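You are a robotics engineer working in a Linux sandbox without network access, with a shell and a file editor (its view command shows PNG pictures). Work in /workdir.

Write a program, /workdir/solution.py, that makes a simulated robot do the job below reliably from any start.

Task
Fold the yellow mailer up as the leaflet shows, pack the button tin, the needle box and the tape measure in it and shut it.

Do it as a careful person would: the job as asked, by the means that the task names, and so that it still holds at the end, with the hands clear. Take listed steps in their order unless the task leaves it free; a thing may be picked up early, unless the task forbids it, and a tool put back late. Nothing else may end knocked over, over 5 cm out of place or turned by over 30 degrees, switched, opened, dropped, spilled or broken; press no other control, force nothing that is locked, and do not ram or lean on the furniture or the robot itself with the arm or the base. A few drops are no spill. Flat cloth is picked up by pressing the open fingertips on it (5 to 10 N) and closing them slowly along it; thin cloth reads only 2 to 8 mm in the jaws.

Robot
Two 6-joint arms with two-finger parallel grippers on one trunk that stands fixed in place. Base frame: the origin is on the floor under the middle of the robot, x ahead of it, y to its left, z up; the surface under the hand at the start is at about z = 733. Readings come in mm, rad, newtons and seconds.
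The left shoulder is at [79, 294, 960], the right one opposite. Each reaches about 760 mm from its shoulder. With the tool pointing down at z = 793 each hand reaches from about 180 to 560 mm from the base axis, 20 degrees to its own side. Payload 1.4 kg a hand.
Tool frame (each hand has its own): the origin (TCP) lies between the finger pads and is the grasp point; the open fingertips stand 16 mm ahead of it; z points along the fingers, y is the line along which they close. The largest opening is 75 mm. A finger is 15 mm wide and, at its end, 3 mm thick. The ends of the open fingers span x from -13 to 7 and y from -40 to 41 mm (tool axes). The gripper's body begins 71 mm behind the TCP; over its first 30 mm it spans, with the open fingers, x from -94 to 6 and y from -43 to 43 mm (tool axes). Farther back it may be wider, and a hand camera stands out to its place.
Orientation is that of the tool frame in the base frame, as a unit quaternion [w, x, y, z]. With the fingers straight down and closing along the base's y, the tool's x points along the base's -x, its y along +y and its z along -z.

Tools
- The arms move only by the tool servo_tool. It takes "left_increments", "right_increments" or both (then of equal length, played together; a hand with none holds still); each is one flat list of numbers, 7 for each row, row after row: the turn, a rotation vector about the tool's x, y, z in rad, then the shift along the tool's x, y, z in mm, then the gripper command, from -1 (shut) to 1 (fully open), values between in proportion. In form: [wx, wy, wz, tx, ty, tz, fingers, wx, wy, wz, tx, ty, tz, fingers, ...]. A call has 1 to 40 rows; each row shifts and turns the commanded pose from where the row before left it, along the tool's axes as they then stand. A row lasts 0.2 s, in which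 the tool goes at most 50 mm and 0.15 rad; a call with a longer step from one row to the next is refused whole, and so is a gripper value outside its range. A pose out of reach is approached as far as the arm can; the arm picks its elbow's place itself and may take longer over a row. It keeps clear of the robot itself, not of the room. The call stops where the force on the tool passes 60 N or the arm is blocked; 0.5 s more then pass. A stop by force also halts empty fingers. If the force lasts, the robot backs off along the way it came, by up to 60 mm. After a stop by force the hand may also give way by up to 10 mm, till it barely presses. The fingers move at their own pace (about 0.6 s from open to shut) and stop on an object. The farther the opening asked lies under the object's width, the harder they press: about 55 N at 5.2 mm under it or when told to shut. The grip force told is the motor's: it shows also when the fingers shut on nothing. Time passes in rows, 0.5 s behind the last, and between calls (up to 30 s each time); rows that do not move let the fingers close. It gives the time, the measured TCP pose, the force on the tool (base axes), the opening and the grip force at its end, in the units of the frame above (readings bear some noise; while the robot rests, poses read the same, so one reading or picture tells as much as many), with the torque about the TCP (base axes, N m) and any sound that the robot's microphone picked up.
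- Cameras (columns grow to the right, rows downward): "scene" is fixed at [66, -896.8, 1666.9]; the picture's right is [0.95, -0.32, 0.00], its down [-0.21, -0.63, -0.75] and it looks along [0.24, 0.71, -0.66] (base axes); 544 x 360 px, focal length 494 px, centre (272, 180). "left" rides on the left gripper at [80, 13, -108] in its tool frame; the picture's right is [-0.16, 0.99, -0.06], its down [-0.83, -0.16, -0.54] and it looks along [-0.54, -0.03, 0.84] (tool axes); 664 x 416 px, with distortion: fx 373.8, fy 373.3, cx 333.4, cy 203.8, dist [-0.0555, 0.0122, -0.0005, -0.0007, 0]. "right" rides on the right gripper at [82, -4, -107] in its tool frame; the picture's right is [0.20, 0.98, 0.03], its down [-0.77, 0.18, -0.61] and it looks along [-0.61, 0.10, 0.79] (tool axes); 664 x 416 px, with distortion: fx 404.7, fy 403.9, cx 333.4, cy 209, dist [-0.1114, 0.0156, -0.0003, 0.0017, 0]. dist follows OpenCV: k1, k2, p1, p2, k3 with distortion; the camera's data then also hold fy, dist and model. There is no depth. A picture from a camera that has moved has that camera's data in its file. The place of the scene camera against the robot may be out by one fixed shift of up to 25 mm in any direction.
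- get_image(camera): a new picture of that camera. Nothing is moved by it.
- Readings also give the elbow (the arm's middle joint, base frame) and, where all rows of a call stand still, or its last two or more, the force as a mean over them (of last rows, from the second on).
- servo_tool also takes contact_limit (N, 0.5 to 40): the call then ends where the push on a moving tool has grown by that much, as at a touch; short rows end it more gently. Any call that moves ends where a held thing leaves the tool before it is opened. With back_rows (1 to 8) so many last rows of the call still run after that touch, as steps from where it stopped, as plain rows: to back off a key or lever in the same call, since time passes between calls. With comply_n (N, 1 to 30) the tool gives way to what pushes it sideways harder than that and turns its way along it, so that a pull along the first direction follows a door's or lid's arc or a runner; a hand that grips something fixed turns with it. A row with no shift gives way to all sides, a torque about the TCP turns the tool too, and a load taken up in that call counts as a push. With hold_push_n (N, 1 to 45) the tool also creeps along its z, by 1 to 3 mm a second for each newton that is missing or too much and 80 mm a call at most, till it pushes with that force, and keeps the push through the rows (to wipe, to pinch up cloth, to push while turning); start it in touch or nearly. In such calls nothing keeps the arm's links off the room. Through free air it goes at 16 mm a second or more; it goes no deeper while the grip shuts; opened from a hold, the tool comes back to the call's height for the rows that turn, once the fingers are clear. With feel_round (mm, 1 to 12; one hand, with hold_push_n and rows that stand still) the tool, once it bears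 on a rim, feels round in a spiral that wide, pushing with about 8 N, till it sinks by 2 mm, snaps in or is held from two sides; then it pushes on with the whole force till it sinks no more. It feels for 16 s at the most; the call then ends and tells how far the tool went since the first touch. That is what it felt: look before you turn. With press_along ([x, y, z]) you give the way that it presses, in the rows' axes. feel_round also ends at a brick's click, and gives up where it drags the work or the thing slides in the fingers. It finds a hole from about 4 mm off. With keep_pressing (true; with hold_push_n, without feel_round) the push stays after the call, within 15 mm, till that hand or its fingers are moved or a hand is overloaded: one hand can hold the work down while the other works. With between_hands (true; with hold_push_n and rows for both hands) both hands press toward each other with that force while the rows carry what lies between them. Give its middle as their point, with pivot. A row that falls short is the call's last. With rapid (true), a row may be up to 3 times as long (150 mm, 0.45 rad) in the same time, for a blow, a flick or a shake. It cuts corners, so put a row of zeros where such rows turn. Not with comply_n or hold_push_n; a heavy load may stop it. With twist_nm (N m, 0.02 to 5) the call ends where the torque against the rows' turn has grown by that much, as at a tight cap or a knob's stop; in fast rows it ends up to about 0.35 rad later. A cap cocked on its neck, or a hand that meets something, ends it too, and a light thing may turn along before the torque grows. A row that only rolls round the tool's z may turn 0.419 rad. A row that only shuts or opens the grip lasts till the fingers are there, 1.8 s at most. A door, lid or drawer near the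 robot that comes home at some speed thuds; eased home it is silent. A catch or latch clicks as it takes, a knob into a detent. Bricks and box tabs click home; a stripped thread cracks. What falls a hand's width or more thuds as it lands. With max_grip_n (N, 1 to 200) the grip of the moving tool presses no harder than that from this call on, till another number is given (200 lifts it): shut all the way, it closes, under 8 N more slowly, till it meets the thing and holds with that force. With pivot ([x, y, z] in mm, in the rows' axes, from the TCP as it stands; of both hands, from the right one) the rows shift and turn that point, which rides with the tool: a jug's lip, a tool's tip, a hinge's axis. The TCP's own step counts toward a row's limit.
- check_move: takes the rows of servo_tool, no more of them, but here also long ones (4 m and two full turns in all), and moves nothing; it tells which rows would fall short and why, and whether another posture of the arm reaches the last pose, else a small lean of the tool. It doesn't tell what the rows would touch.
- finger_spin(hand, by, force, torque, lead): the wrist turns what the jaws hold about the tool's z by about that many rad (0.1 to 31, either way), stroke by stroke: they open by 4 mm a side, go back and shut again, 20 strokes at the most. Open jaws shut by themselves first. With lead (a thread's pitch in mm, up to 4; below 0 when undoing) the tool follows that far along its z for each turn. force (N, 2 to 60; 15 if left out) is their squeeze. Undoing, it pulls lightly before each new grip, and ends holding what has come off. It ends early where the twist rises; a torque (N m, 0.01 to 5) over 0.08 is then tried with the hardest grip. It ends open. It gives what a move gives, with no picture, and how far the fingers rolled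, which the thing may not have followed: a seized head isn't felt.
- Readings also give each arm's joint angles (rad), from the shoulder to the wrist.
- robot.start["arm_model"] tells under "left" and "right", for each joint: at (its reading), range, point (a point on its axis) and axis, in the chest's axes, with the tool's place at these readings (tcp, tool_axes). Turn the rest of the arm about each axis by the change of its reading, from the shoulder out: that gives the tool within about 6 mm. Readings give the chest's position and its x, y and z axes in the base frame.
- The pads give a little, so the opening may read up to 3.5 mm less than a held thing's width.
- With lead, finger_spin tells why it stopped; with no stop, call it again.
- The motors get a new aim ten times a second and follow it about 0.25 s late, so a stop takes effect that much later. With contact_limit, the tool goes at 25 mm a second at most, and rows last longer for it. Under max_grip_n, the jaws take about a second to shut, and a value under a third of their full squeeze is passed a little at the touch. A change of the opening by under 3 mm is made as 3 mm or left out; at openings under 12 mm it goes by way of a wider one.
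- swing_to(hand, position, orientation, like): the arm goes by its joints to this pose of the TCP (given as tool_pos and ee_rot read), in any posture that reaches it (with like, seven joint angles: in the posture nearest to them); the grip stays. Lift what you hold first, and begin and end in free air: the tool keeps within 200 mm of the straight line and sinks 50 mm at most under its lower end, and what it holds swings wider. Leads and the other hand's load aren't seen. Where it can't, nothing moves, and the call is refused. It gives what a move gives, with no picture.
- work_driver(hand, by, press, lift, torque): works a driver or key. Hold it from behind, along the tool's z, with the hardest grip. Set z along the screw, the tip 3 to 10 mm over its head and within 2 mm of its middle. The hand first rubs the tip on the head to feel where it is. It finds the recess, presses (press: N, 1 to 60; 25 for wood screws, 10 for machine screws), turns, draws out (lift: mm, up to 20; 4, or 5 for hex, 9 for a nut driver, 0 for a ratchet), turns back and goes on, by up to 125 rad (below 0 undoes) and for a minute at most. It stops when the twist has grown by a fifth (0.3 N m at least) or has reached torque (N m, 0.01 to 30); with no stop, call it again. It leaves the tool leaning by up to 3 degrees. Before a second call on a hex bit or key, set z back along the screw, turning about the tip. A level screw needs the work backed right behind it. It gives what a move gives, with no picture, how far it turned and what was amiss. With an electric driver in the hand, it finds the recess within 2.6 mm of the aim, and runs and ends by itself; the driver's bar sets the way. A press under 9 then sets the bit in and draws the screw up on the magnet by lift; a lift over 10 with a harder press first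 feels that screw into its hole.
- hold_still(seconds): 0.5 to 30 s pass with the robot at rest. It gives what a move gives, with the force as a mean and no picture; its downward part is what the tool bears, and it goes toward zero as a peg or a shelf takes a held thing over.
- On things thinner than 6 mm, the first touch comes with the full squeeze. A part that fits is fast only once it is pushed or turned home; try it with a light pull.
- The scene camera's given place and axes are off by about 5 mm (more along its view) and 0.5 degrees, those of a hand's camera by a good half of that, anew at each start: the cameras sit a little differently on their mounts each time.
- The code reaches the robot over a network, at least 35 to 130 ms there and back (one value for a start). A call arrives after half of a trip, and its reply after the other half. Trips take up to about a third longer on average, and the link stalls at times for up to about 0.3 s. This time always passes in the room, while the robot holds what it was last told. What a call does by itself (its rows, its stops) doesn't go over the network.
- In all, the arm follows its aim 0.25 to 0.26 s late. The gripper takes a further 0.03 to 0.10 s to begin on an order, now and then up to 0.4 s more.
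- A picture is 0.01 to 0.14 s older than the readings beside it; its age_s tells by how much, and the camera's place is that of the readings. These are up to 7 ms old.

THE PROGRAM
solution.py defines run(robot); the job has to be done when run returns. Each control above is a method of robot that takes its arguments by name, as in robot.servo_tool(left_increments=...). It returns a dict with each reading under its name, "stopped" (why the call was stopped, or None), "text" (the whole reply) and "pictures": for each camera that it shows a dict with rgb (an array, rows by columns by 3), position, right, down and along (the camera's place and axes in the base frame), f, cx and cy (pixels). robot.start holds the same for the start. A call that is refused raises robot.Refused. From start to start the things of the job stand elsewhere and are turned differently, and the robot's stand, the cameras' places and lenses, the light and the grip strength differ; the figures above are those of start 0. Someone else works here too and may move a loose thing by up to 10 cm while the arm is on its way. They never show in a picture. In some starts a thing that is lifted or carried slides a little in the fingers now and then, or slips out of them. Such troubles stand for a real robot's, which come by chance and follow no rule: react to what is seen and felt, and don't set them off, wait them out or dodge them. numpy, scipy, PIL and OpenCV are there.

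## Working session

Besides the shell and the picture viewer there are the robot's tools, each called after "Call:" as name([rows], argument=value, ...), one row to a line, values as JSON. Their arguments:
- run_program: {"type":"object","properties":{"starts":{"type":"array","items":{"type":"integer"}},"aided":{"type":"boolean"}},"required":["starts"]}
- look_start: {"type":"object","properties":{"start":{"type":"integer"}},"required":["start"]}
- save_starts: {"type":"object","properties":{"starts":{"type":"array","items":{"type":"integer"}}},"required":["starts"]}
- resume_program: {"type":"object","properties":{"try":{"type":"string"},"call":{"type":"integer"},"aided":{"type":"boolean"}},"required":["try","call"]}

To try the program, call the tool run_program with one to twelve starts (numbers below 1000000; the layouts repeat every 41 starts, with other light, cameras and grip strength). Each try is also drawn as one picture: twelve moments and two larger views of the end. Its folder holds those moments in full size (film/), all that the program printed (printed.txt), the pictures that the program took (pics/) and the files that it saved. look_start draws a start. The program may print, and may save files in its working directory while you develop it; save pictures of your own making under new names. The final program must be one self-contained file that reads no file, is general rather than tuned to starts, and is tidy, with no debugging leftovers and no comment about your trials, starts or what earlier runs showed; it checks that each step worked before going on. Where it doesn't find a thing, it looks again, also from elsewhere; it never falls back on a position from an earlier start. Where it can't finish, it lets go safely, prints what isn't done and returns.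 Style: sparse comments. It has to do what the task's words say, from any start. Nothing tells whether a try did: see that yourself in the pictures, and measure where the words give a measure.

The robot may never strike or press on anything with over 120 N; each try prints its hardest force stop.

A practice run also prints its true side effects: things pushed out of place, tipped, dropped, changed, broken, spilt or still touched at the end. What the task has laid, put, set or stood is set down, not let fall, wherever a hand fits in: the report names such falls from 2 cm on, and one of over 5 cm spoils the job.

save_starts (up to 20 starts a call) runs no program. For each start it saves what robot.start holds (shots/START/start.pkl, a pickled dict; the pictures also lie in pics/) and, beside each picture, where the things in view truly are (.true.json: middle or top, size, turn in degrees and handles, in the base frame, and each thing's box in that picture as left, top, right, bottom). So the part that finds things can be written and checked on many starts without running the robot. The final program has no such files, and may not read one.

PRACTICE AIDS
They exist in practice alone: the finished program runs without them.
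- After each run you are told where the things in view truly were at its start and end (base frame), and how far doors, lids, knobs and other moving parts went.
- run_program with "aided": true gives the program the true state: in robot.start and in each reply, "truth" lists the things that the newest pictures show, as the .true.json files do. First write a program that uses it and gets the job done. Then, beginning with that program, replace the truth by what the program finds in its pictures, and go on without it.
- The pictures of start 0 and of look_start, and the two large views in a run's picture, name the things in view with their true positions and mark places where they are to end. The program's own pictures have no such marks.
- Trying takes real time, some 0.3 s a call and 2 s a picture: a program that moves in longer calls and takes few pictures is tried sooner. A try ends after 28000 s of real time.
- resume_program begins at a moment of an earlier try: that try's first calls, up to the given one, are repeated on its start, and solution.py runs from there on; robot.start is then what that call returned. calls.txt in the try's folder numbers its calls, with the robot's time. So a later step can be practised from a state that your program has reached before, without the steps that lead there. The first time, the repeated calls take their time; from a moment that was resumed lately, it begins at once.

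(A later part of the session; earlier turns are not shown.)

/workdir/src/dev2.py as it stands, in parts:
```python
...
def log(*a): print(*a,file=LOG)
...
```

Call:
run_program(starts=[0,1,2,3], aided=true)

```text
start 0: the program ran to its end; ended at 1356 s after 846 calls; force stops 1, the hardest at 60 N; side effects: none; picture: runs/094_start0/film.png
truly, at the start (base frame, mm): yellow mailer middle [418.0, -3.0, 735.0], turned -28.0 degrees; button tin middle [293.0, 209.0, 746.0], turned -171.0 degrees; yellow mailer inside top [420.0, 1.0, 736.0], turned -28.0 degrees; needle box middle [635.0, 321.0, 744.0], turned 172.0 degrees; tape measure middle [477.0, -244.0, 743.0], turned -159.0 degrees; yellow mailer left lid wing middle [404.0, 200.0, 735.0], turned to 0.0 degrees (shut 90.0, open 0.0); yellow mailer left back ear middle [351.0, 129.0, 735.0], turned to 0.0 degrees (shut 90.0, open 0.0); yellow mailer left wall top middle [279.0, 70.0, 735.0], turned to 0.0 degrees (shut 90.0, open 0.0); yellow mailer left inner wall middle [252.0, 84.0, 735.0], turned to 0.0 degrees (shut 90.0, open 0.0); yellow mailer left outer wall middle [306.0, 56.0, 735.0], turned to -0.0 degrees (shut 90.0, open 0.0); yellow mailer front wall middle [378.0, -79.0, 735.0], turned to 0.0 degrees (shut 90.0, open 0.0); yellow mailer left front ear middle [271.0, -22.0, 735.0], turned to -0.0 degrees (shut 90.0, open 0.0); yellow mailer lid middle [498.0, 149.0, 735.0], turned to -0.0 degrees (shut 90.0, open 0.0); yellow mailer back wall middle [458.0, 74.0, 735.0], turned to -0.0 degrees (shut 90.0, open 0.0); yellow mailer tuck flap middle [536.0, 221.0, 735.0], turned to -0.0 degrees (shut 90.0, open 0.0); yellow mailer right front ear middle [485.0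, -135.0, 735.0], turned to -0.0 degrees (shut 90.0, open 0.0)
truly, at the end (base frame, mm): yellow mailer middle [383.0, -5.0, 736.0], turned -77.0 degrees; button tin middle [399.0, 386.0, 746.0], turned -90.0 degrees; yellow mailer inside top [387.0, -4.0, 737.0], turned -77.0 degrees; needle box middle [635.0, 321.0, 744.0], turned 172.0 degrees; tape measure middle [395.0, -388.0, 743.0], turned 178.0 degrees; yellow mailer right front ear middle [362.0, -105.0, 769.0], turned to 94.4 degrees (shut 90.0, open 0.0); yellow mailer left front ear middle [320.0, 81.0, 768.0], turned to 84.7 degrees (shut 90.0, open 0.0); yellow mailer left inner wall middle [342.0, 178.0, 735.0], turned to 0.0 degrees (shut 90.0, open 0.0); yellow mailer left wall top middle [348.0, 148.0, 735.0], turned to -0.0 degrees (shut 90.0, open 0.0); yellow mailer left back ear middle [418.0, 103.0, 772.0], turned to 83.9 degrees (shut 90.0, open 0.0); yellow mailer left outer wall middle [355.0, 118.0, 735.0], turned to 0.6 degrees (shut 90.0, open 0.0); yellow mailer right inner wall middle [410.0, -125.0, 743.0], turned to 59.5 degrees (shut 90.0, open 0.0); yellow mailer right wall top middle [416.0, -153.0, 738.0], turned to 118.6 degrees (shut 90.0, open 0.0); yellow mailer left lid wing middle [493.0, 130.0, 818.0], turned to 0.0 degrees (shut 90.0, open 0.0); yellow mailer right outer wall middle [411.0, -128.0, 736.0], turned to -2.2 degrees (shut 90.0, open 0.0); yellow mailer right back ear middle [461.0, -85.0, 773.0], turned to 88.3 degrees (shut 90.0, open 0.0)
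truly, parts that move: yellow mailer left lid wing turns from 90 (shut) to 0 (open) degrees: 0 at the start, 0 to 0 on the way, 0 at the end; yellow mailer left back ear turns from 90 (shut) to 0 (open) degrees: 0 at the start, 0 to 151.8 on the way, 83.9 at the end; yellow mailer left wall top turns from 90 (shut) to 0 (open) degrees: 0 at the start, 0 to 0 on the way, -0 at the end; yellow mailer left inner wall turns from 90 (shut) to 0 (open) degrees: 0 at the start, 0 to 0 on the way, 0 at the end; yellow mailer left outer wall turns from 90 (shut) to 0 (open) degrees: -0 at the start, -0 to 5.2 on the way, 0.6 at the end; yellow mailer front wall turns from 90 (shut) to 0 (open) degrees: 0 at the start, 0 to 138.6 on the way, 72.5 at the end; yellow mailer left front ear turns from 90 (shut) to 0 (open) degrees: -0 at the start, -8.1 to 151.9 on the way, 84.7 at the end; yellow mailer lid turns from 90 (shut) to 0 (open) degrees: -0 at the start, -1.4 to 0.3 on the way, 0.3 at the end

start 1: the program ran to its end; ended at 326 s after 231 calls; force stops 0; side effects: none; picture: runs/094_start1/film.png
truly, at the start (base frame, mm): yellow mailer middle [433.0, 0.0, 728.0], turned -83.0 degrees; button tin middle [448.0, 339.0, 739.0], turned -164.0 degrees; yellow mailer inside top [437.0, 1.0, 730.0], turned -83.0 degrees; needle box middle [546.0, 213.0, 738.0], turned 33.0 degrees; tape measure middle [559.0, -429.0, 736.0], turned 149.0 degrees; yellow mailer right front ear middle [364.0, -131.0, 728.0], turned to -0.0 degrees (shut 90.0, open 0.0); yellow mailer front wall middle [348.0, -11.0, 728.0], turned to 0.0 degrees (shut 90.0, open 0.0); yellow mailer right outer wall middle [449.0, -125.0, 728.0], turned to -0.0 degrees (shut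 90.0, open 0.0); yellow mailer right wall top middle [453.0, -155.0, 728.0], turned to 0.0 degrees (shut 90.0, open 0.0); yellow mailer right inner wall middle [457.0, -186.0, 728.0], turned to 0.0 degrees (shut 90.0, open 0.0); yellow mailer left front ear middle [333.0, 109.0, 728.0], turned to -0.0 degrees (shut 90.0, open 0.0); yellow mailer right back ear middle [533.0, -109.0, 728.0], turned to 0.0 degrees (shut 90.0, open 0.0); yellow mailer back wall middle [519.0, 11.0, 728.0], turned to -0.0 degrees (shut 90.0, open 0.0); yellow mailer left outer wall middle [417.0, 125.0, 728.0], turned to -0.0 degrees (shut 90.0, open 0.0); yellow mailer left wall top middle [413.0, 156.0, 728.0], turned to 0.0 degrees (shut 90.0, open 0.0); yellow mailer left back ear middle [503.0, 131.0, 728.0], turned to 0.0 degrees (shut 90.0, open 0.0)
truly, at the end (base frame, mm): yellow mailer middle [414.0, -2.0, 728.0], turned -91.0 degrees; button tin middle [448.0, 339.0, 739.0], turned -164.0 degrees; yellow mailer inside top [418.0, -2.0, 730.0], turned -91.0 degrees; tape measure middle [559.0, -429.0, 736.0], turned 149.0 degrees; yellow mailer left front ear middle [331.0, 121.0, 728.0], turned to 0.0 degrees (shut 90.0, open 0.0); yellow mailer right front ear middle [326.0, -121.0, 728.0], turned to 0.0 degrees (shut 90.0, open 0.0); yellow mailer right inner wall middle [410.0, -189.0, 728.0], turned to 0.0 degrees (shut 90.0, open 0.0); yellow mailer left wall top middle [417.0, 155.0, 728.0], turned to -0.0 degrees (shut 90.0, open 0.0); yellow mailer right wall top middle [410.0, -159.0, 728.0], turned to -0.0 degrees (shut 90.0, open 0.0); yellow mailer left inner wall middle [418.0, 185.0, 728.0], turned to -0.0 degrees (shut 90.0, open 0.0); yellow mailer left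 outer wall middle [416.0, 124.0, 728.0], turned to 0.0 degrees (shut 90.0, open 0.0); yellow mailer right outer wall middle [411.0, -128.0, 728.0], turned to 0.0 degrees (shut 90.0, open 0.0); yellow mailer left back ear middle [477.0, 93.0, 765.0], turned to 88.2 degrees (shut 90.0, open 0.0); yellow mailer right back ear middle [473.0, -100.0, 765.0], turned to 84.9 degrees (shut 90.0, open 0.0); yellow mailer front wall middle [327.0, 0.0, 728.0], turned to 0.0 degrees (shut 90.0, open 0.0); yellow mailer left lid wing middle [562.0, 102.0, 802.0], turned to 0.0 degrees (shut 90.0, open 0.0)
truly, parts that move: yellow mailer right front ear turns from 90 (shut) to 0 (open) degrees: -0 at the start, -0 to -0 on the way, 0 at the end; yellow mailer front wall turns from 90 (shut) to 0 (open) degrees: 0 at the start, 0 to 0 on the way, 0 at the end; yellow mailer right outer wall turns from 90 (shut) to 0 (open) degrees: -0 at the start, -0 to -0 on the way, 0 at the end; yellow mailer right wall top turns from 90 (shut) to 0 (open) degrees: 0 at the start, 0 to 0 on the way, -0 at the end; yellow mailer right inner wall turns from 90 (shut) to 0 (open) degrees: 0 at the start, 0 to 0 on the way, 0 at the end; yellow mailer left front ear turns from 90 (shut) to 0 (open) degrees: -0 at the start, -0 to -0 on the way, 0 at the end; yellow mailer right back ear turns from 90 (shut) to 0 (open) degrees: 0 at the start, 0 to 155.1 on the way, 84.9 at the end; yellow mailer back wall turns from 90 (shut) to 0 (open) degrees: -0 at the start, -0 to 82.7 on the way, 41.2 at the end

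start 2: the program ran to its end; ended at 1486 s after 977 calls; force stops 0; side effects: none; picture: runs/094_start2/film.png
truly, at the start (base frame, mm): yellow mailer middle [437.0, -53.0, 734.0], turned 151.0 degrees; button tin middle [419.0, -336.0, 743.0], turned -101.0 degrees; yellow mailer inside top [435.0, -57.0, 735.0], turned 151.0 degrees; needle box middle [426.0, 322.0, 742.0], turned 106.0 degrees; tape measure middle [273.0, 272.0, 742.0], turned -146.0 degrees; yellow mailer right back ear middle [289.0, -69.0, 734.0], turned to 0.0 degrees (shut 90.0, open 0.0); yellow mailer right lid wing middle [259.0, -152.0, 734.0], turned to 0.0 degrees (shut 90.0, open 0.0); yellow mailer back wall middle [394.0, -129.0, 734.0], turned to -0.0 degrees (shut 90.0, open 0.0); yellow mailer lid middle [353.0, -203.0, 734.0], turned to -0.0 degrees (shut 90.0, open 0.0); yellow mailer right outer wall middle [327.0, 8.0, 734.0], turned to -0.0 degrees (shut 90.0, open 0.0); yellow mailer right wall top middle [300.0, 23.0, 734.0], turned to 0.0 degrees (shut 90.0, open 0.0); yellow mailer right inner wall middle [273.0, 38.0, 734.0], turned to 0.0 degrees (shut 90.0, open 0.0); yellow mailer right front ear middle [373.0, 80.0, 734.0], turned to -0.0 degrees (shut 90.0, open 0.0); yellow mailer tuck flap middle [313.0, -274.0, 734.0], turned to -0.0 degrees (shut 90.0, open 0.0); yellow mailer left lid wing middle [446.0, -257.0, 734.0], turned to 0.0 degrees (shut 90.0, open 0.0); yellow mailer left back ear middle [501.0, -187.0, 734.0], turned to 0.0 degrees (shut 90.0, open 0.0)
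truly, at the end (base frame, mm): yellow mailer middle [359.0, -77.0, 734.0], turned -137.0 degrees; button tin middle [337.0, -143.0, 746.0], turned -48.0 degrees; yellow mailer inside top [361.0, -80.0, 735.0], turned -137.0 degrees; needle box middle [383.0, -80.0, 745.0], turned 133.0 degrees; tape measure middle [429.0, -57.0, 745.0], turned 145.0 degrees; yellow mailer right lid wing middle [302.0, -145.0, 829.0], turned to 87.0 degrees (shut 90.0, open 0.0); yellow mailer lid middle [379.0, -98.0, 838.0], turned to 31.5 degrees (shut 90.0, open 0.0); yellow mailer tuck flap middle [350.0, -67.0, 907.0], turned to 0.6 degrees (shut 90.0, open 0.0); yellow mailer right wall top middle [289.0, -142.0, 789.0], turned to 81.3 degrees (shut 90.0, open 0.0); yellow mailer right inner wall middle [292.0, -139.0, 763.0], turned to 97.9 degrees (shut 90.0, open 0.0); yellow mailer right outer wall middle [287.0, -144.0, 762.0], turned to 89.6 degrees (shut 90.0, open 0.0); yellow mailer back wall middle [399.0, -120.0, 762.0], turned to 89.9 degrees (shut 90.0, open 0.0); yellow mailer left lid wing middle [430.0, -25.0, 829.0], turned to 87.8 degrees (shut 90.0, open 0.0); yellow mailer front wall middle [318.0, -34.0, 761.0], turned to 89.6 degrees (shut 90.0, open 0.0); yellow mailer left wall top middle [428.0, -12.0, 789.0], turned to 86.0 degrees (shut 90.0, open 0.0); yellow mailer left front ear middle [405.0, 13.0, 760.0], turned to 89.5 degrees (shut 90.0, open 0.0)
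truly, parts that move: yellow mailer right back ear turns from 90 (shut) to 0 (open) degrees: 0 at the start, 0 to 149.3 on the way, 89.5 at the end; yellow mailer right lid wing turns from 90 (shut) to 0 (open) degrees: 0 at the start, 0 to 152.7 on the way, 87 at the end; yellow mailer back wall turns from 90 (shut) to 0 (open) degrees: -0 at the start, -0 to 91.4 on the way, 89.9 at the end; yellow mailer lid turns from 90 (shut) to 0 (open) degrees: -0 at the start, -2.6 to 64.6 on the way, 31.5 at the end; yellow mailer right outer wall turns from 90 (shut) to 0 (open) degrees: -0 at the start, -0 to 90.7 on the way, 89.6 at the end; yellow mailer right wall top turns from 90 (shut) to 0 (open) degrees: 0 at the start, 0 to 98.8 on the way, 81.3 at the end; yellow mailer right inner wall turns from 90 (shut) to 0 (open) degrees: 0 at the start, 0 to 109.3 on the way, 97.9 at the end; yellow mailer right front ear turns from 90 (shut) to 0 (open) degrees: -0 at the start, -2.3 to 161.6 on the way, 89.5 at the end

start 3: the program ran to its end; ended at 468 s after 331 calls; force stops 0; side effects: none; picture: runs/094_start3/film.png
truly, at the start (base frame, mm): yellow mailer middle [318.0, -76.0, 722.0], turned -117.0 degrees; button tin middle [369.0, -339.0, 733.0], turned -159.0 degrees; yellow mailer inside top [322.0, -78.0, 724.0], turned -117.0 degrees; needle box middle [561.0, 268.0, 731.0], turned -28.0 degrees; tape measure middle [339.0, 230.0, 730.0], turned -120.0 degrees; yellow mailer left inner wall middle [404.0, 90.0, 722.0], turned to 0.0 degrees (shut 90.0, open 0.0); yellow mailer left wall top middle [390.0, 63.0, 722.0], turned to 0.0 degrees (shut 90.0, open 0.0); yellow mailer left front ear middle [298.0, 70.0, 722.0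], turned to -0.0 degrees (shut 90.0, open 0.0); yellow mailer left outer wall middle [376.0, 35.0, 722.0], turned to -0.0 degrees (shut 90.0, open 0.0); yellow mailer front wall middle [241.0, -37.0, 722.0], turned to 0.0 degrees (shut 90.0, open 0.0); yellow mailer left back ear middle [449.0, -8.0, 722.0], turned to 0.0 degrees (shut 90.0, open 0.0); yellow mailer right front ear middle [187.0, -145.0, 722.0], turned to -0.0 degrees (shut 90.0, open 0.0); yellow mailer right outer wall middle [260.0, -188.0, 722.0], turned to -0.0 degrees (shut 90.0, open 0.0); yellow mailer right wall top middle [246.0, -216.0, 722.0], turned to 0.0 degrees (shut 90.0, open 0.0); yellow mailer back wall middle [395.0, -116.0, 722.0], turned to -0.0 degrees (shut 90.0, open 0.0); yellow mailer right inner wall middle [232.0, -243.0, 722.0], turned to 0.0 degrees (shut 90.0, open 0.0)
truly, at the end (base frame, mm): yellow mailer middle [364.0, 1.0, 722.0], turned -89.0 degrees; button tin middle [391.0, -390.0, 733.0], turned -152.0 degrees; yellow mailer inside top [368.0, 1.0, 724.0], turned -89.0 degrees; needle box middle [394.0, 384.0, 731.0], turned 14.0 degrees; yellow mailer left inner wall middle [362.0, 188.0, 722.0], turned to 0.0 degrees (shut 90.0, open 0.0); yellow mailer left wall top middle [362.0, 158.0, 722.0], turned to 0.0 degrees (shut 90.0, open 0.0); yellow mailer right inner wall middle [366.0, -186.0, 722.0], turned to 0.0 degrees (shut 90.0, open 0.0); yellow mailer right wall top middle [365.0, -156.0, 722.0], turned to 0.0 degrees (shut 90.0, open 0.0); yellow mailer left outer wall middle [362.0, 127.0, 722.0], turned to -0.0 degrees (shut 90.0, open 0.0); yellow mailer left back ear middle [424.0, 98.0, 759.0], turned to 86.0 degrees (shut 90.0, open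 0.0); yellow mailer left front ear middle [277.0, 121.0, 722.0], turned to 0.3 degrees (shut 90.0, open 0.0); yellow mailer right outer wall middle [365.0, -125.0, 722.0], turned to 0.0 degrees (shut 90.0, open 0.0); yellow mailer right front ear middle [280.0, -121.0, 722.0], turned to 0.0 degrees (shut 90.0, open 0.0); yellow mailer right back ear middle [426.0, -95.0, 759.0], turned to 85.2 degrees (shut 90.0, open 0.0); yellow mailer left lid wing middle [508.0, 110.0, 797.0], turned to 0.0 degrees (shut 90.0, open 0.0); yellow mailer right lid wing middle [510.0, -105.0, 797.0], turned to 0.0 degrees (shut 90.0, open 0.0)
truly, parts that move: yellow mailer left inner wall turns from 90 (shut) to 0 (open) degrees: 0 at the start, 0 to 0 on the way, 0 at the end; yellow mailer left wall top turns from 90 (shut) to 0 (open) degrees: 0 at the start, 0 to 0.1 on the way, 0 at the end; yellow mailer left front ear turns from 90 (shut) to 0 (open) degrees: -0 at the start, -0 to 0.3 on the way, 0.3 at the end; yellow mailer left outer wall turns from 90 (shut) to 0 (open) degrees: -0 at the start, -0 to -0 on the way, -0 at the end; yellow mailer front wall turns from 90 (shut) to 0 (open) degrees: 0 at the start, 0 to 0 on the way, 0 at the end; yellow mailer left back ear turns from 90 (shut) to 0 (open) degrees: 0 at the start, 0 to 146.4 on the way, 86 at the end; yellow mailer right front ear turns from 90 (shut) to 0 (open) degrees: -0 at the start, -0 to -0 on the way, 0 at the end; yellow mailer right outer wall turns from 90 (shut) to 0 (open) degrees: -0 at the start, -0 to -0 on the way, 0 at the end
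```

```bash
cd /workdir; cat > ov.sh <<'E'
# overview of the newest run (or run $1)
n=${1:-$(ls runs | tail -1 | cut -c1-3)}; for d in runs/${n}_start*; do echo "== $d $(grep '^CK' $d/log.txt | awk '{printf "%s:%s ",$2,$NF}') $(tail -1 $d/log.txt)"; grep -E '>>|Error|  !' $d/log.txt | grep -v "heard: [a-z ,]*click" | cut -c1-${2:-150} | head -${3:-10}; done
E
sh ov.sh
```

```text
== runs/094_start0 0:49 1:109 2:158 3:179 4:201 5:247 6:292 7:329 8:349 9:370  real 2328s
  >> trouble: the right side wall does not lock
  ! 603 ['stopped in row 6 (right hand): the held thing left the tool; the commanded pose is now the measured one']
  ! 618 ['stops so far: 1, the hardest at 60 N', 'stopped in row 11 (right hand): the force on the tool passed its limit at 60 N (the readings are fro
  >> trouble: a move was cut short: stopped in row 11 (right hand): the force on the tool passed its limit at 60 N (the readings are from after the st
  ! 619 ['stops so far: 1, the hardest at 60 N']
  ! 620 ['stops so far: 1, the hardest at 60 N']
  ! 621 ['stops so far: 1, the hardest at 60 N']
  ! 622 ['stops so far: 1, the hardest at 60 N']
  ! 623 ['stops so far: 1, the hardest at 60 N']
  ! 624 ['stops so far: 1, the hardest at 60 N']
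== runs/094_start1 0:49 1:86 2:135 3:156 4:178 5:224  real 394s
IndexError: list index out of range
== runs/094_start2 0:49 1:157 2:206 3:227 4:249 5:295 6:340 7:422 8:442 9:463 10:539 11:640 12:675 13:710 14:744 15:768 16:792 17:809  real 2054s
  >> trouble: the mailer is not as expected
  >> trouble: the mailer is not as expected
  >> trouble: the mailer is not as expected
AssertionError
== runs/094_start3 0:49 1:141 2:190 3:211 4:233 5:279 6:284  real 510s
  ! 289 ["right hand out of reach, approached as far as the arm can: row 16 (row 16: the arm would meet the robot's body; short by 10.0 mm and 0.0 rad
  >> trouble: a move was cut short: None
  ! 304 ["right hand out of reach, approached as far as the arm can: row 16 (row 16: the arm would meet the robot's body; short by 11.0 mm and 0.0 rad
  >> trouble: a move was cut short: None
  ! 307 ["right hand out of reach, approached as far as the arm can: row 1 (row 1: the arm would meet the robot's body; short by 3.0 mm and 0.017 rad)
  ! 318 ["right hand out of reach, approached as far as the arm can: row 16 (row 16: the arm would meet the robot's body; short by 4.0 mm and 0.0 rad)
  >> trouble: a move was cut short: None
AssertionError
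```

```bash
cd /workdir && ls && wc -l src/*.py dev2.py 2>/dev/null; cat b.sh ov.sh lg.sh
```

```text
__pycache__
b.sh
cal.pkl
cal65.pkl
ck
ck2
clear.py
crop.py
d1.py
d2.py
d3.py
d4.py
d5.py
devcal.pkl
devcal.py
dr.sh
dry.py
drysteps.py
keep.pkl
lg.sh
lib.py
lk.py
lk2.py
lk3.py
log.pkl
mont.py
old
ov.sh
pics
pv.py
reach.py
rep.py
runs
shots
solution.py
src
start0
stiff.pkl
t.py
t0.py
t1.py
t10.py
t11.py
t12.py
t13.py
t2.py
t20.py
t21.py
t22.py
t23.py
t24.py
t25.py
t26.py
t27.py
t3.py
t30.py
t31.py
t32.py
t33.py
t34.py
t35.py
t36.py
t37.py
t4.py
t5.py
t50.py
t51.py
t52.py
t6.py
t7.py
t8.py
t9.py
v.sh
    58 src/arm.py
   139 src/bench.py
    44 src/box.py
    58 src/cam.py
    56 src/dev.py
    98 src/dev2.py
    37 src/e1.py
    29 src/e10.py
    15 src/e11.py
    58 src/e12.py
   218 src/e13.py
   218 src/e13_full.py
    13 src/e14.py
    24 src/e2.py
    13 src/e3.py
    13 src/e4.py
    27 src/e5.py
    17 src/e6.py
    17 src/e7.py
    16 src/e8.py
    50 src/e9.py
    45 src/job.py
     7 src/job0.py
    87 src/kin.py
   165 src/lid.py
    49 src/pack.py
   201 src/rig.py
    30 src/rig0.py
   292 src/setup.py
    96 src/sides.py
   126 src/sight.py
   118 src/table.py
   166 src/track.py
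   151 src/walls.py
  2751 total
# b.sh [STOP [TRACE [CAMS]]] dev build; b.sh final
P="kin cam arm box rig track sight table bench setup walls sides pack lid job"
for k in $P; do [ -f src/$k.py ] && cat src/$k.py; done > solution.py
[ "$1" = final ] || { cat src/dev2.py; echo "STOP=${1:-99};TRACE='$2'.split();CAMS='${3:-scene}'.split()"; } >> solution.py
python3 -m py_compile solution.py
# overview of the newest run (or run $1)
n=${1:-$(ls runs | tail -1 | cut -c1-3)}; for d in runs/${n}_start*; do echo "== $d $(grep '^CK' $d/log.txt | awk '{printf "%s:%s ",$2,$NF}') $(tail -1 $d/log.txt)"; grep -E '>>|Error|  !' $d/log.txt | grep -v "heard: [a-z ,]*click" | cut -c1-${2:-150} | head -${3:-10}; done
# lg.sh [start glob] [grep pattern] : logs of the newest run
n=$(ls runs | tail -1 | cut -c1-3); for d in runs/${n}_start${1:-*}; do echo "== $d"; grep -E "${2:-.}" $d/log.txt | cut -c1-230; done
```

```bash
cd /workdir && cat src/job.py src/bench.py
```

```text
class Job(Lid):
    def steps(self):
        return [('finding everything', self.survey), ('squaring the blank up', self.square_up),
                ('measuring the blank', self.study),
                *((HAND[s] + ' back ear', self.crease_back_ear, s) for s in HAND), ('back wall', self.raise_back, -1),
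                ('creasing the front wall', self.start_front, -1), ('front wall', self.raise_front, 1),
                *((HAND[s] + ' front ear', self.sweep_front_ear, s) for s in HAND),
                *((HAND[s] + ' side wall', self.fold_side, s) for s in HAND),
                *(('packing the ' + name, self.pack, name) for name in LAYOUT),
                *((HAND[s] + ' lid wing', self.fold_wing, s) for s in HAND),
                ('tuck flap', self.crease_tuck, 1), ('shutting the lid', self.shut, 1)]

    def release(self):
        """Takes the load off both hands, then opens and withdraws each as far as it will go."""
        def relax(s):
            self.go({s: self.at(s).moved(gap=self.aim(s).gap)}, rest=1)

        def back_off(s):
            self.let_go(s, self.at(s).gap + 16 if self.aim(s).gap == 0 and self.at(s).gap > 0.8 else 0)

        for action in (relax, back_off, self.park, self.park):
            for s in HAND:
                with suppress(Trouble):
                    action(s)

    def perform(self, step, *args):
        for _ in range(3):
            try:
                step(*args)
                return True
            except Trouble as why:
                print('trouble:', why)
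                self.release()
        return False


def run(robot):
    job = Job(robot)
    steps = job.steps()
    for i, (_, *step) in enumerate(steps):
        if not job.perform(*step):
            return print('not done:', ', '.join(name for name, *_ in steps[i:]))
    print('the mailer is folded, packed and shut')


HAND = {1: 'right', -1: 'left'}
WORK = 405
OVERVIEW = [((140, -90, 170), (-90, 0, 0), 75), ((260, -40, 300), (-160, 40, 20), 0), ((410, -60, 290), (-180, 130, 20), 0),
            ((420, -190, 290), (-50, 20, 20), 0), ((350, -110, 300), (10, 60, 30), 0), ((230, -20, 300), (0, 100, 10), 75)]
STUDY = [((120, -50, 120), (0, 100, 38), 75), ((110, -40, 190), (-20, 130, 35), 0), ((120, 40, 200), (-10, 180, 35), 75),
         ((80, 40, 120), (0, 175, 25), 0), ((140, 20, 110), (-45, 0, 0), 75), ((200, 0, 110), (-60, 160, 30), 0),
         ((70, 60, 100), (-90, 180, 35), 75), ((150, 60, 100), (-90, 180, 10), 0), ((115, -40, 110), (-90, 90, 27), 75),
         ((130, 20, 170), (-110, 75, 30), 0), ((110, -60, 120), (-135, 0, 0), 75), ((130, -20, 130), (-90, 90, 15), 0)]


def wrap(deg):
    return (deg + 180) % 360 - 180


def cs(deg):
    return np.cos(np.radians(deg)), np.sin(np.radians(deg))


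def homeward(s, p):
    """The bearing from a place to this side's shoulder."""
    return np.degrees(np.arctan2(-300 * s - p[1], 60 - p[0]))


class Bench:
    """The mailer and the hands about it. A side is 1 for the right hand and -1 for the left. Poses are given for
    the right hand, in the mailer's frame (x to its right, y toward its lid), and mirrored for the left."""

    def __init__(self, robot):
        self.rig = Rig(robot)
        self.sight = Sight(self.rig)
        self.box = dict(x=WORK, y=0, z=730, yaw=-90, **dict.fromkeys(CREASES, 0.0))
        self.table, self.things = None, {}

    def way(self, s, *v):
        return rz(self.box['yaw']) @ (vec(s, 1, 1) * v)

    def pose(self, s, p, axes, gap=0, pad=(0, 0, 0), push=(0, 0, 0)):
        """With pad, p is the place of the fingertip that lies on that side."""
        R = stance(*axes) if isinstance(axes, tuple) else axes
        R = rz(self.box['yaw']) @ (vec(s, 1, 1)[:, None] * R * vec(1, s, 1))
        shift = R[:, 1] * np.sign(R[:, 1] @ self.way(s, *pad)) * gap / 2
        return Pose(origin(self.box) + self.way(s, *p) - shift, R, gap, self.way(s, *push))

    def fixed(self, s, p, axes, gap):
        """A pose about the middle of the work place, wherever the mailer lies."""
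        pose, R = self.pose(s, p, axes, gap), rz(-90 - self.box['yaw'])
        return Pose(vec(WORK, 0, self.box['z']) + R @ (pose.p - origin(self.box)), R @ pose.R, gap)

    def swung(self, pose, pivot, R, push=(0, 0, 0)):
        M = rz(self.box['yaw'])
        pivot, R = origin(self.box) + M @ pivot, M @ R @ M.T
        return Pose(pivot + R @ (pose.p - pivot), R @ pose.R, pose.gap, M @ push)

    def aim(self, s):
        return self.rig.aim[HAND[s]]

    def at(self, s):
        return self.rig.at(HAND[s])

    def go(self, ways, speed=120.0, rest=0, **options):
        self.rig.go({HAND[s]: way for s, way in ways.items()}, speed, rest, **options)

    def grip(self, s, gap=0, force=200):
        self.rig.play({HAND[s]: [self.aim(s).moved(gap=gap)] * (8 if force < 50 else 4)}, max_grip_n=force)
        return self.at(s).gap

    def lift(self, s, z=100):
        aim = self.aim(s)
        if aim.push.any() or aim.p[2] < self.box['z'] + z - 1:
            tops = [aim.moved(rz(homeward(s, aim.p)) @ vec(back, 0, max(0, self.box['z'] + z - aim.p[2])))
                    for back in range(0, 70, 10)]
            self.go({s: [aim.moved(), next((top for top in tops if self.rig.reaches(HAND[s], top)), tops[0])]})

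    def let_go(self, s, gap=30):
        self.go({s: self.at(s).moved(gap=self.aim(s).gap)}, rest=2)
        free = self.aim(s).moved(gap=max(gap, self.aim(s).gap))
        self.go({s: [free, free, free.moved(-50 * free.R[:, 2])]}, max_grip_n=200)

    def park(self, *sides):
        for s in sides:
            self.lift(s)
        self.go({s: self.rig.detour(HAND[s], self.fixed(s, (170, -72, 150), (-90, 180, 15), 75)) for s in sides}, 180)

    def withdraw(self, s):
        self.lift(s)
        self.go({s: self.rig.detour(HAND[s], self.fixed(s, (370, -90, 150), (-90, 0, 0), 75))}, 180)

    def views(self, *sides):
        self.rig.wait(0.5)
        return [self.sight.view(HAND[s]) for s in sides]

    def tour(self, stops):
        views = []
        for s in HAND:
            self.lift(s)
        for stop in stops:
            self.go({s: self.rig.detour(HAND[s], self.fixed(s, *stop)) for s in HAND}, 200)
            views += self.views(*HAND)
        return views

    def match(self, views, state, ranges, slack):
        loose = {k: 1.0 if state[k] == 0 else 3.0 for k in CREASES}
        place = dict(x=slack, y=slack, yaw=slack / 2)
        state = search(views, state, ranges)
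        rough = refine(views, state, {**place, **dict.fromkeys(ranges, 6.0)}, radii=(14, 10, 7, 5)).state
        return refine(views, search(views, rough, ranges), {**place, **loose, **dict.fromkeys(ranges, 6.0)},
                      radii=(7, 5, 3, 2.5))

    def look(self, sides, ranges={}):
        """Updates the mailer's place, and the named creases within their ranges, from these hands' cameras."""
        views = self.views(*sides)
        fit = self.match(views, self.box, ranges, 4.0)
        if fit.share < 0.7:
            def moved(d):
                return {**fit.state, **{k: self.box[k] + x for k, x in zip(PLACE, d * (1, 1, 0.6))}}
            shift = climb(lambda d: likeness(views, moved(d), 0), np.zeros(3), (16, 6, 2))
            fit = max(fit, self.match(views, moved(shift), ranges, 6.0), key=lambda f: f.met * f.share)
        if fit.share < 0.45 or fit.met < 25:
            raise Trouble('the mailer is not as expected')
        self.box.update({k: fit.state[k] for k in (*PLACE, *ranges)})
        return fit

    def find_mailer(self, ranges={}):
        self.park(*HAND)
        try:
            return self.look(HAND, ranges)
        except Trouble:
            views = self.tour(OVERVIEW)
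            self.box.update(find_blank(views, self.box)[1])
            self.box.update({k: v for k, v in self.match(views, self.box, ranges, 10).state.items() if k in PLACE})
            self.park(*HAND)
            return self.look(HAND, ranges)

    def spares_mailer(self, pose):
        x, y, z = ((carry(frames(self.box), OWNER, EDGE) - pose.p) @ pose.R).T
        hand = (x < 10) & (x > np.maximum(z - 10, -100)) & (abs(y) < pose.gap / 2 + 6 - z / 3) & (abs(z + 100) < 100)
        return not (hand | (abs(np.c_[x - 55, y, z + 137]) < (55, 22, 22)).all(1)).any()
```

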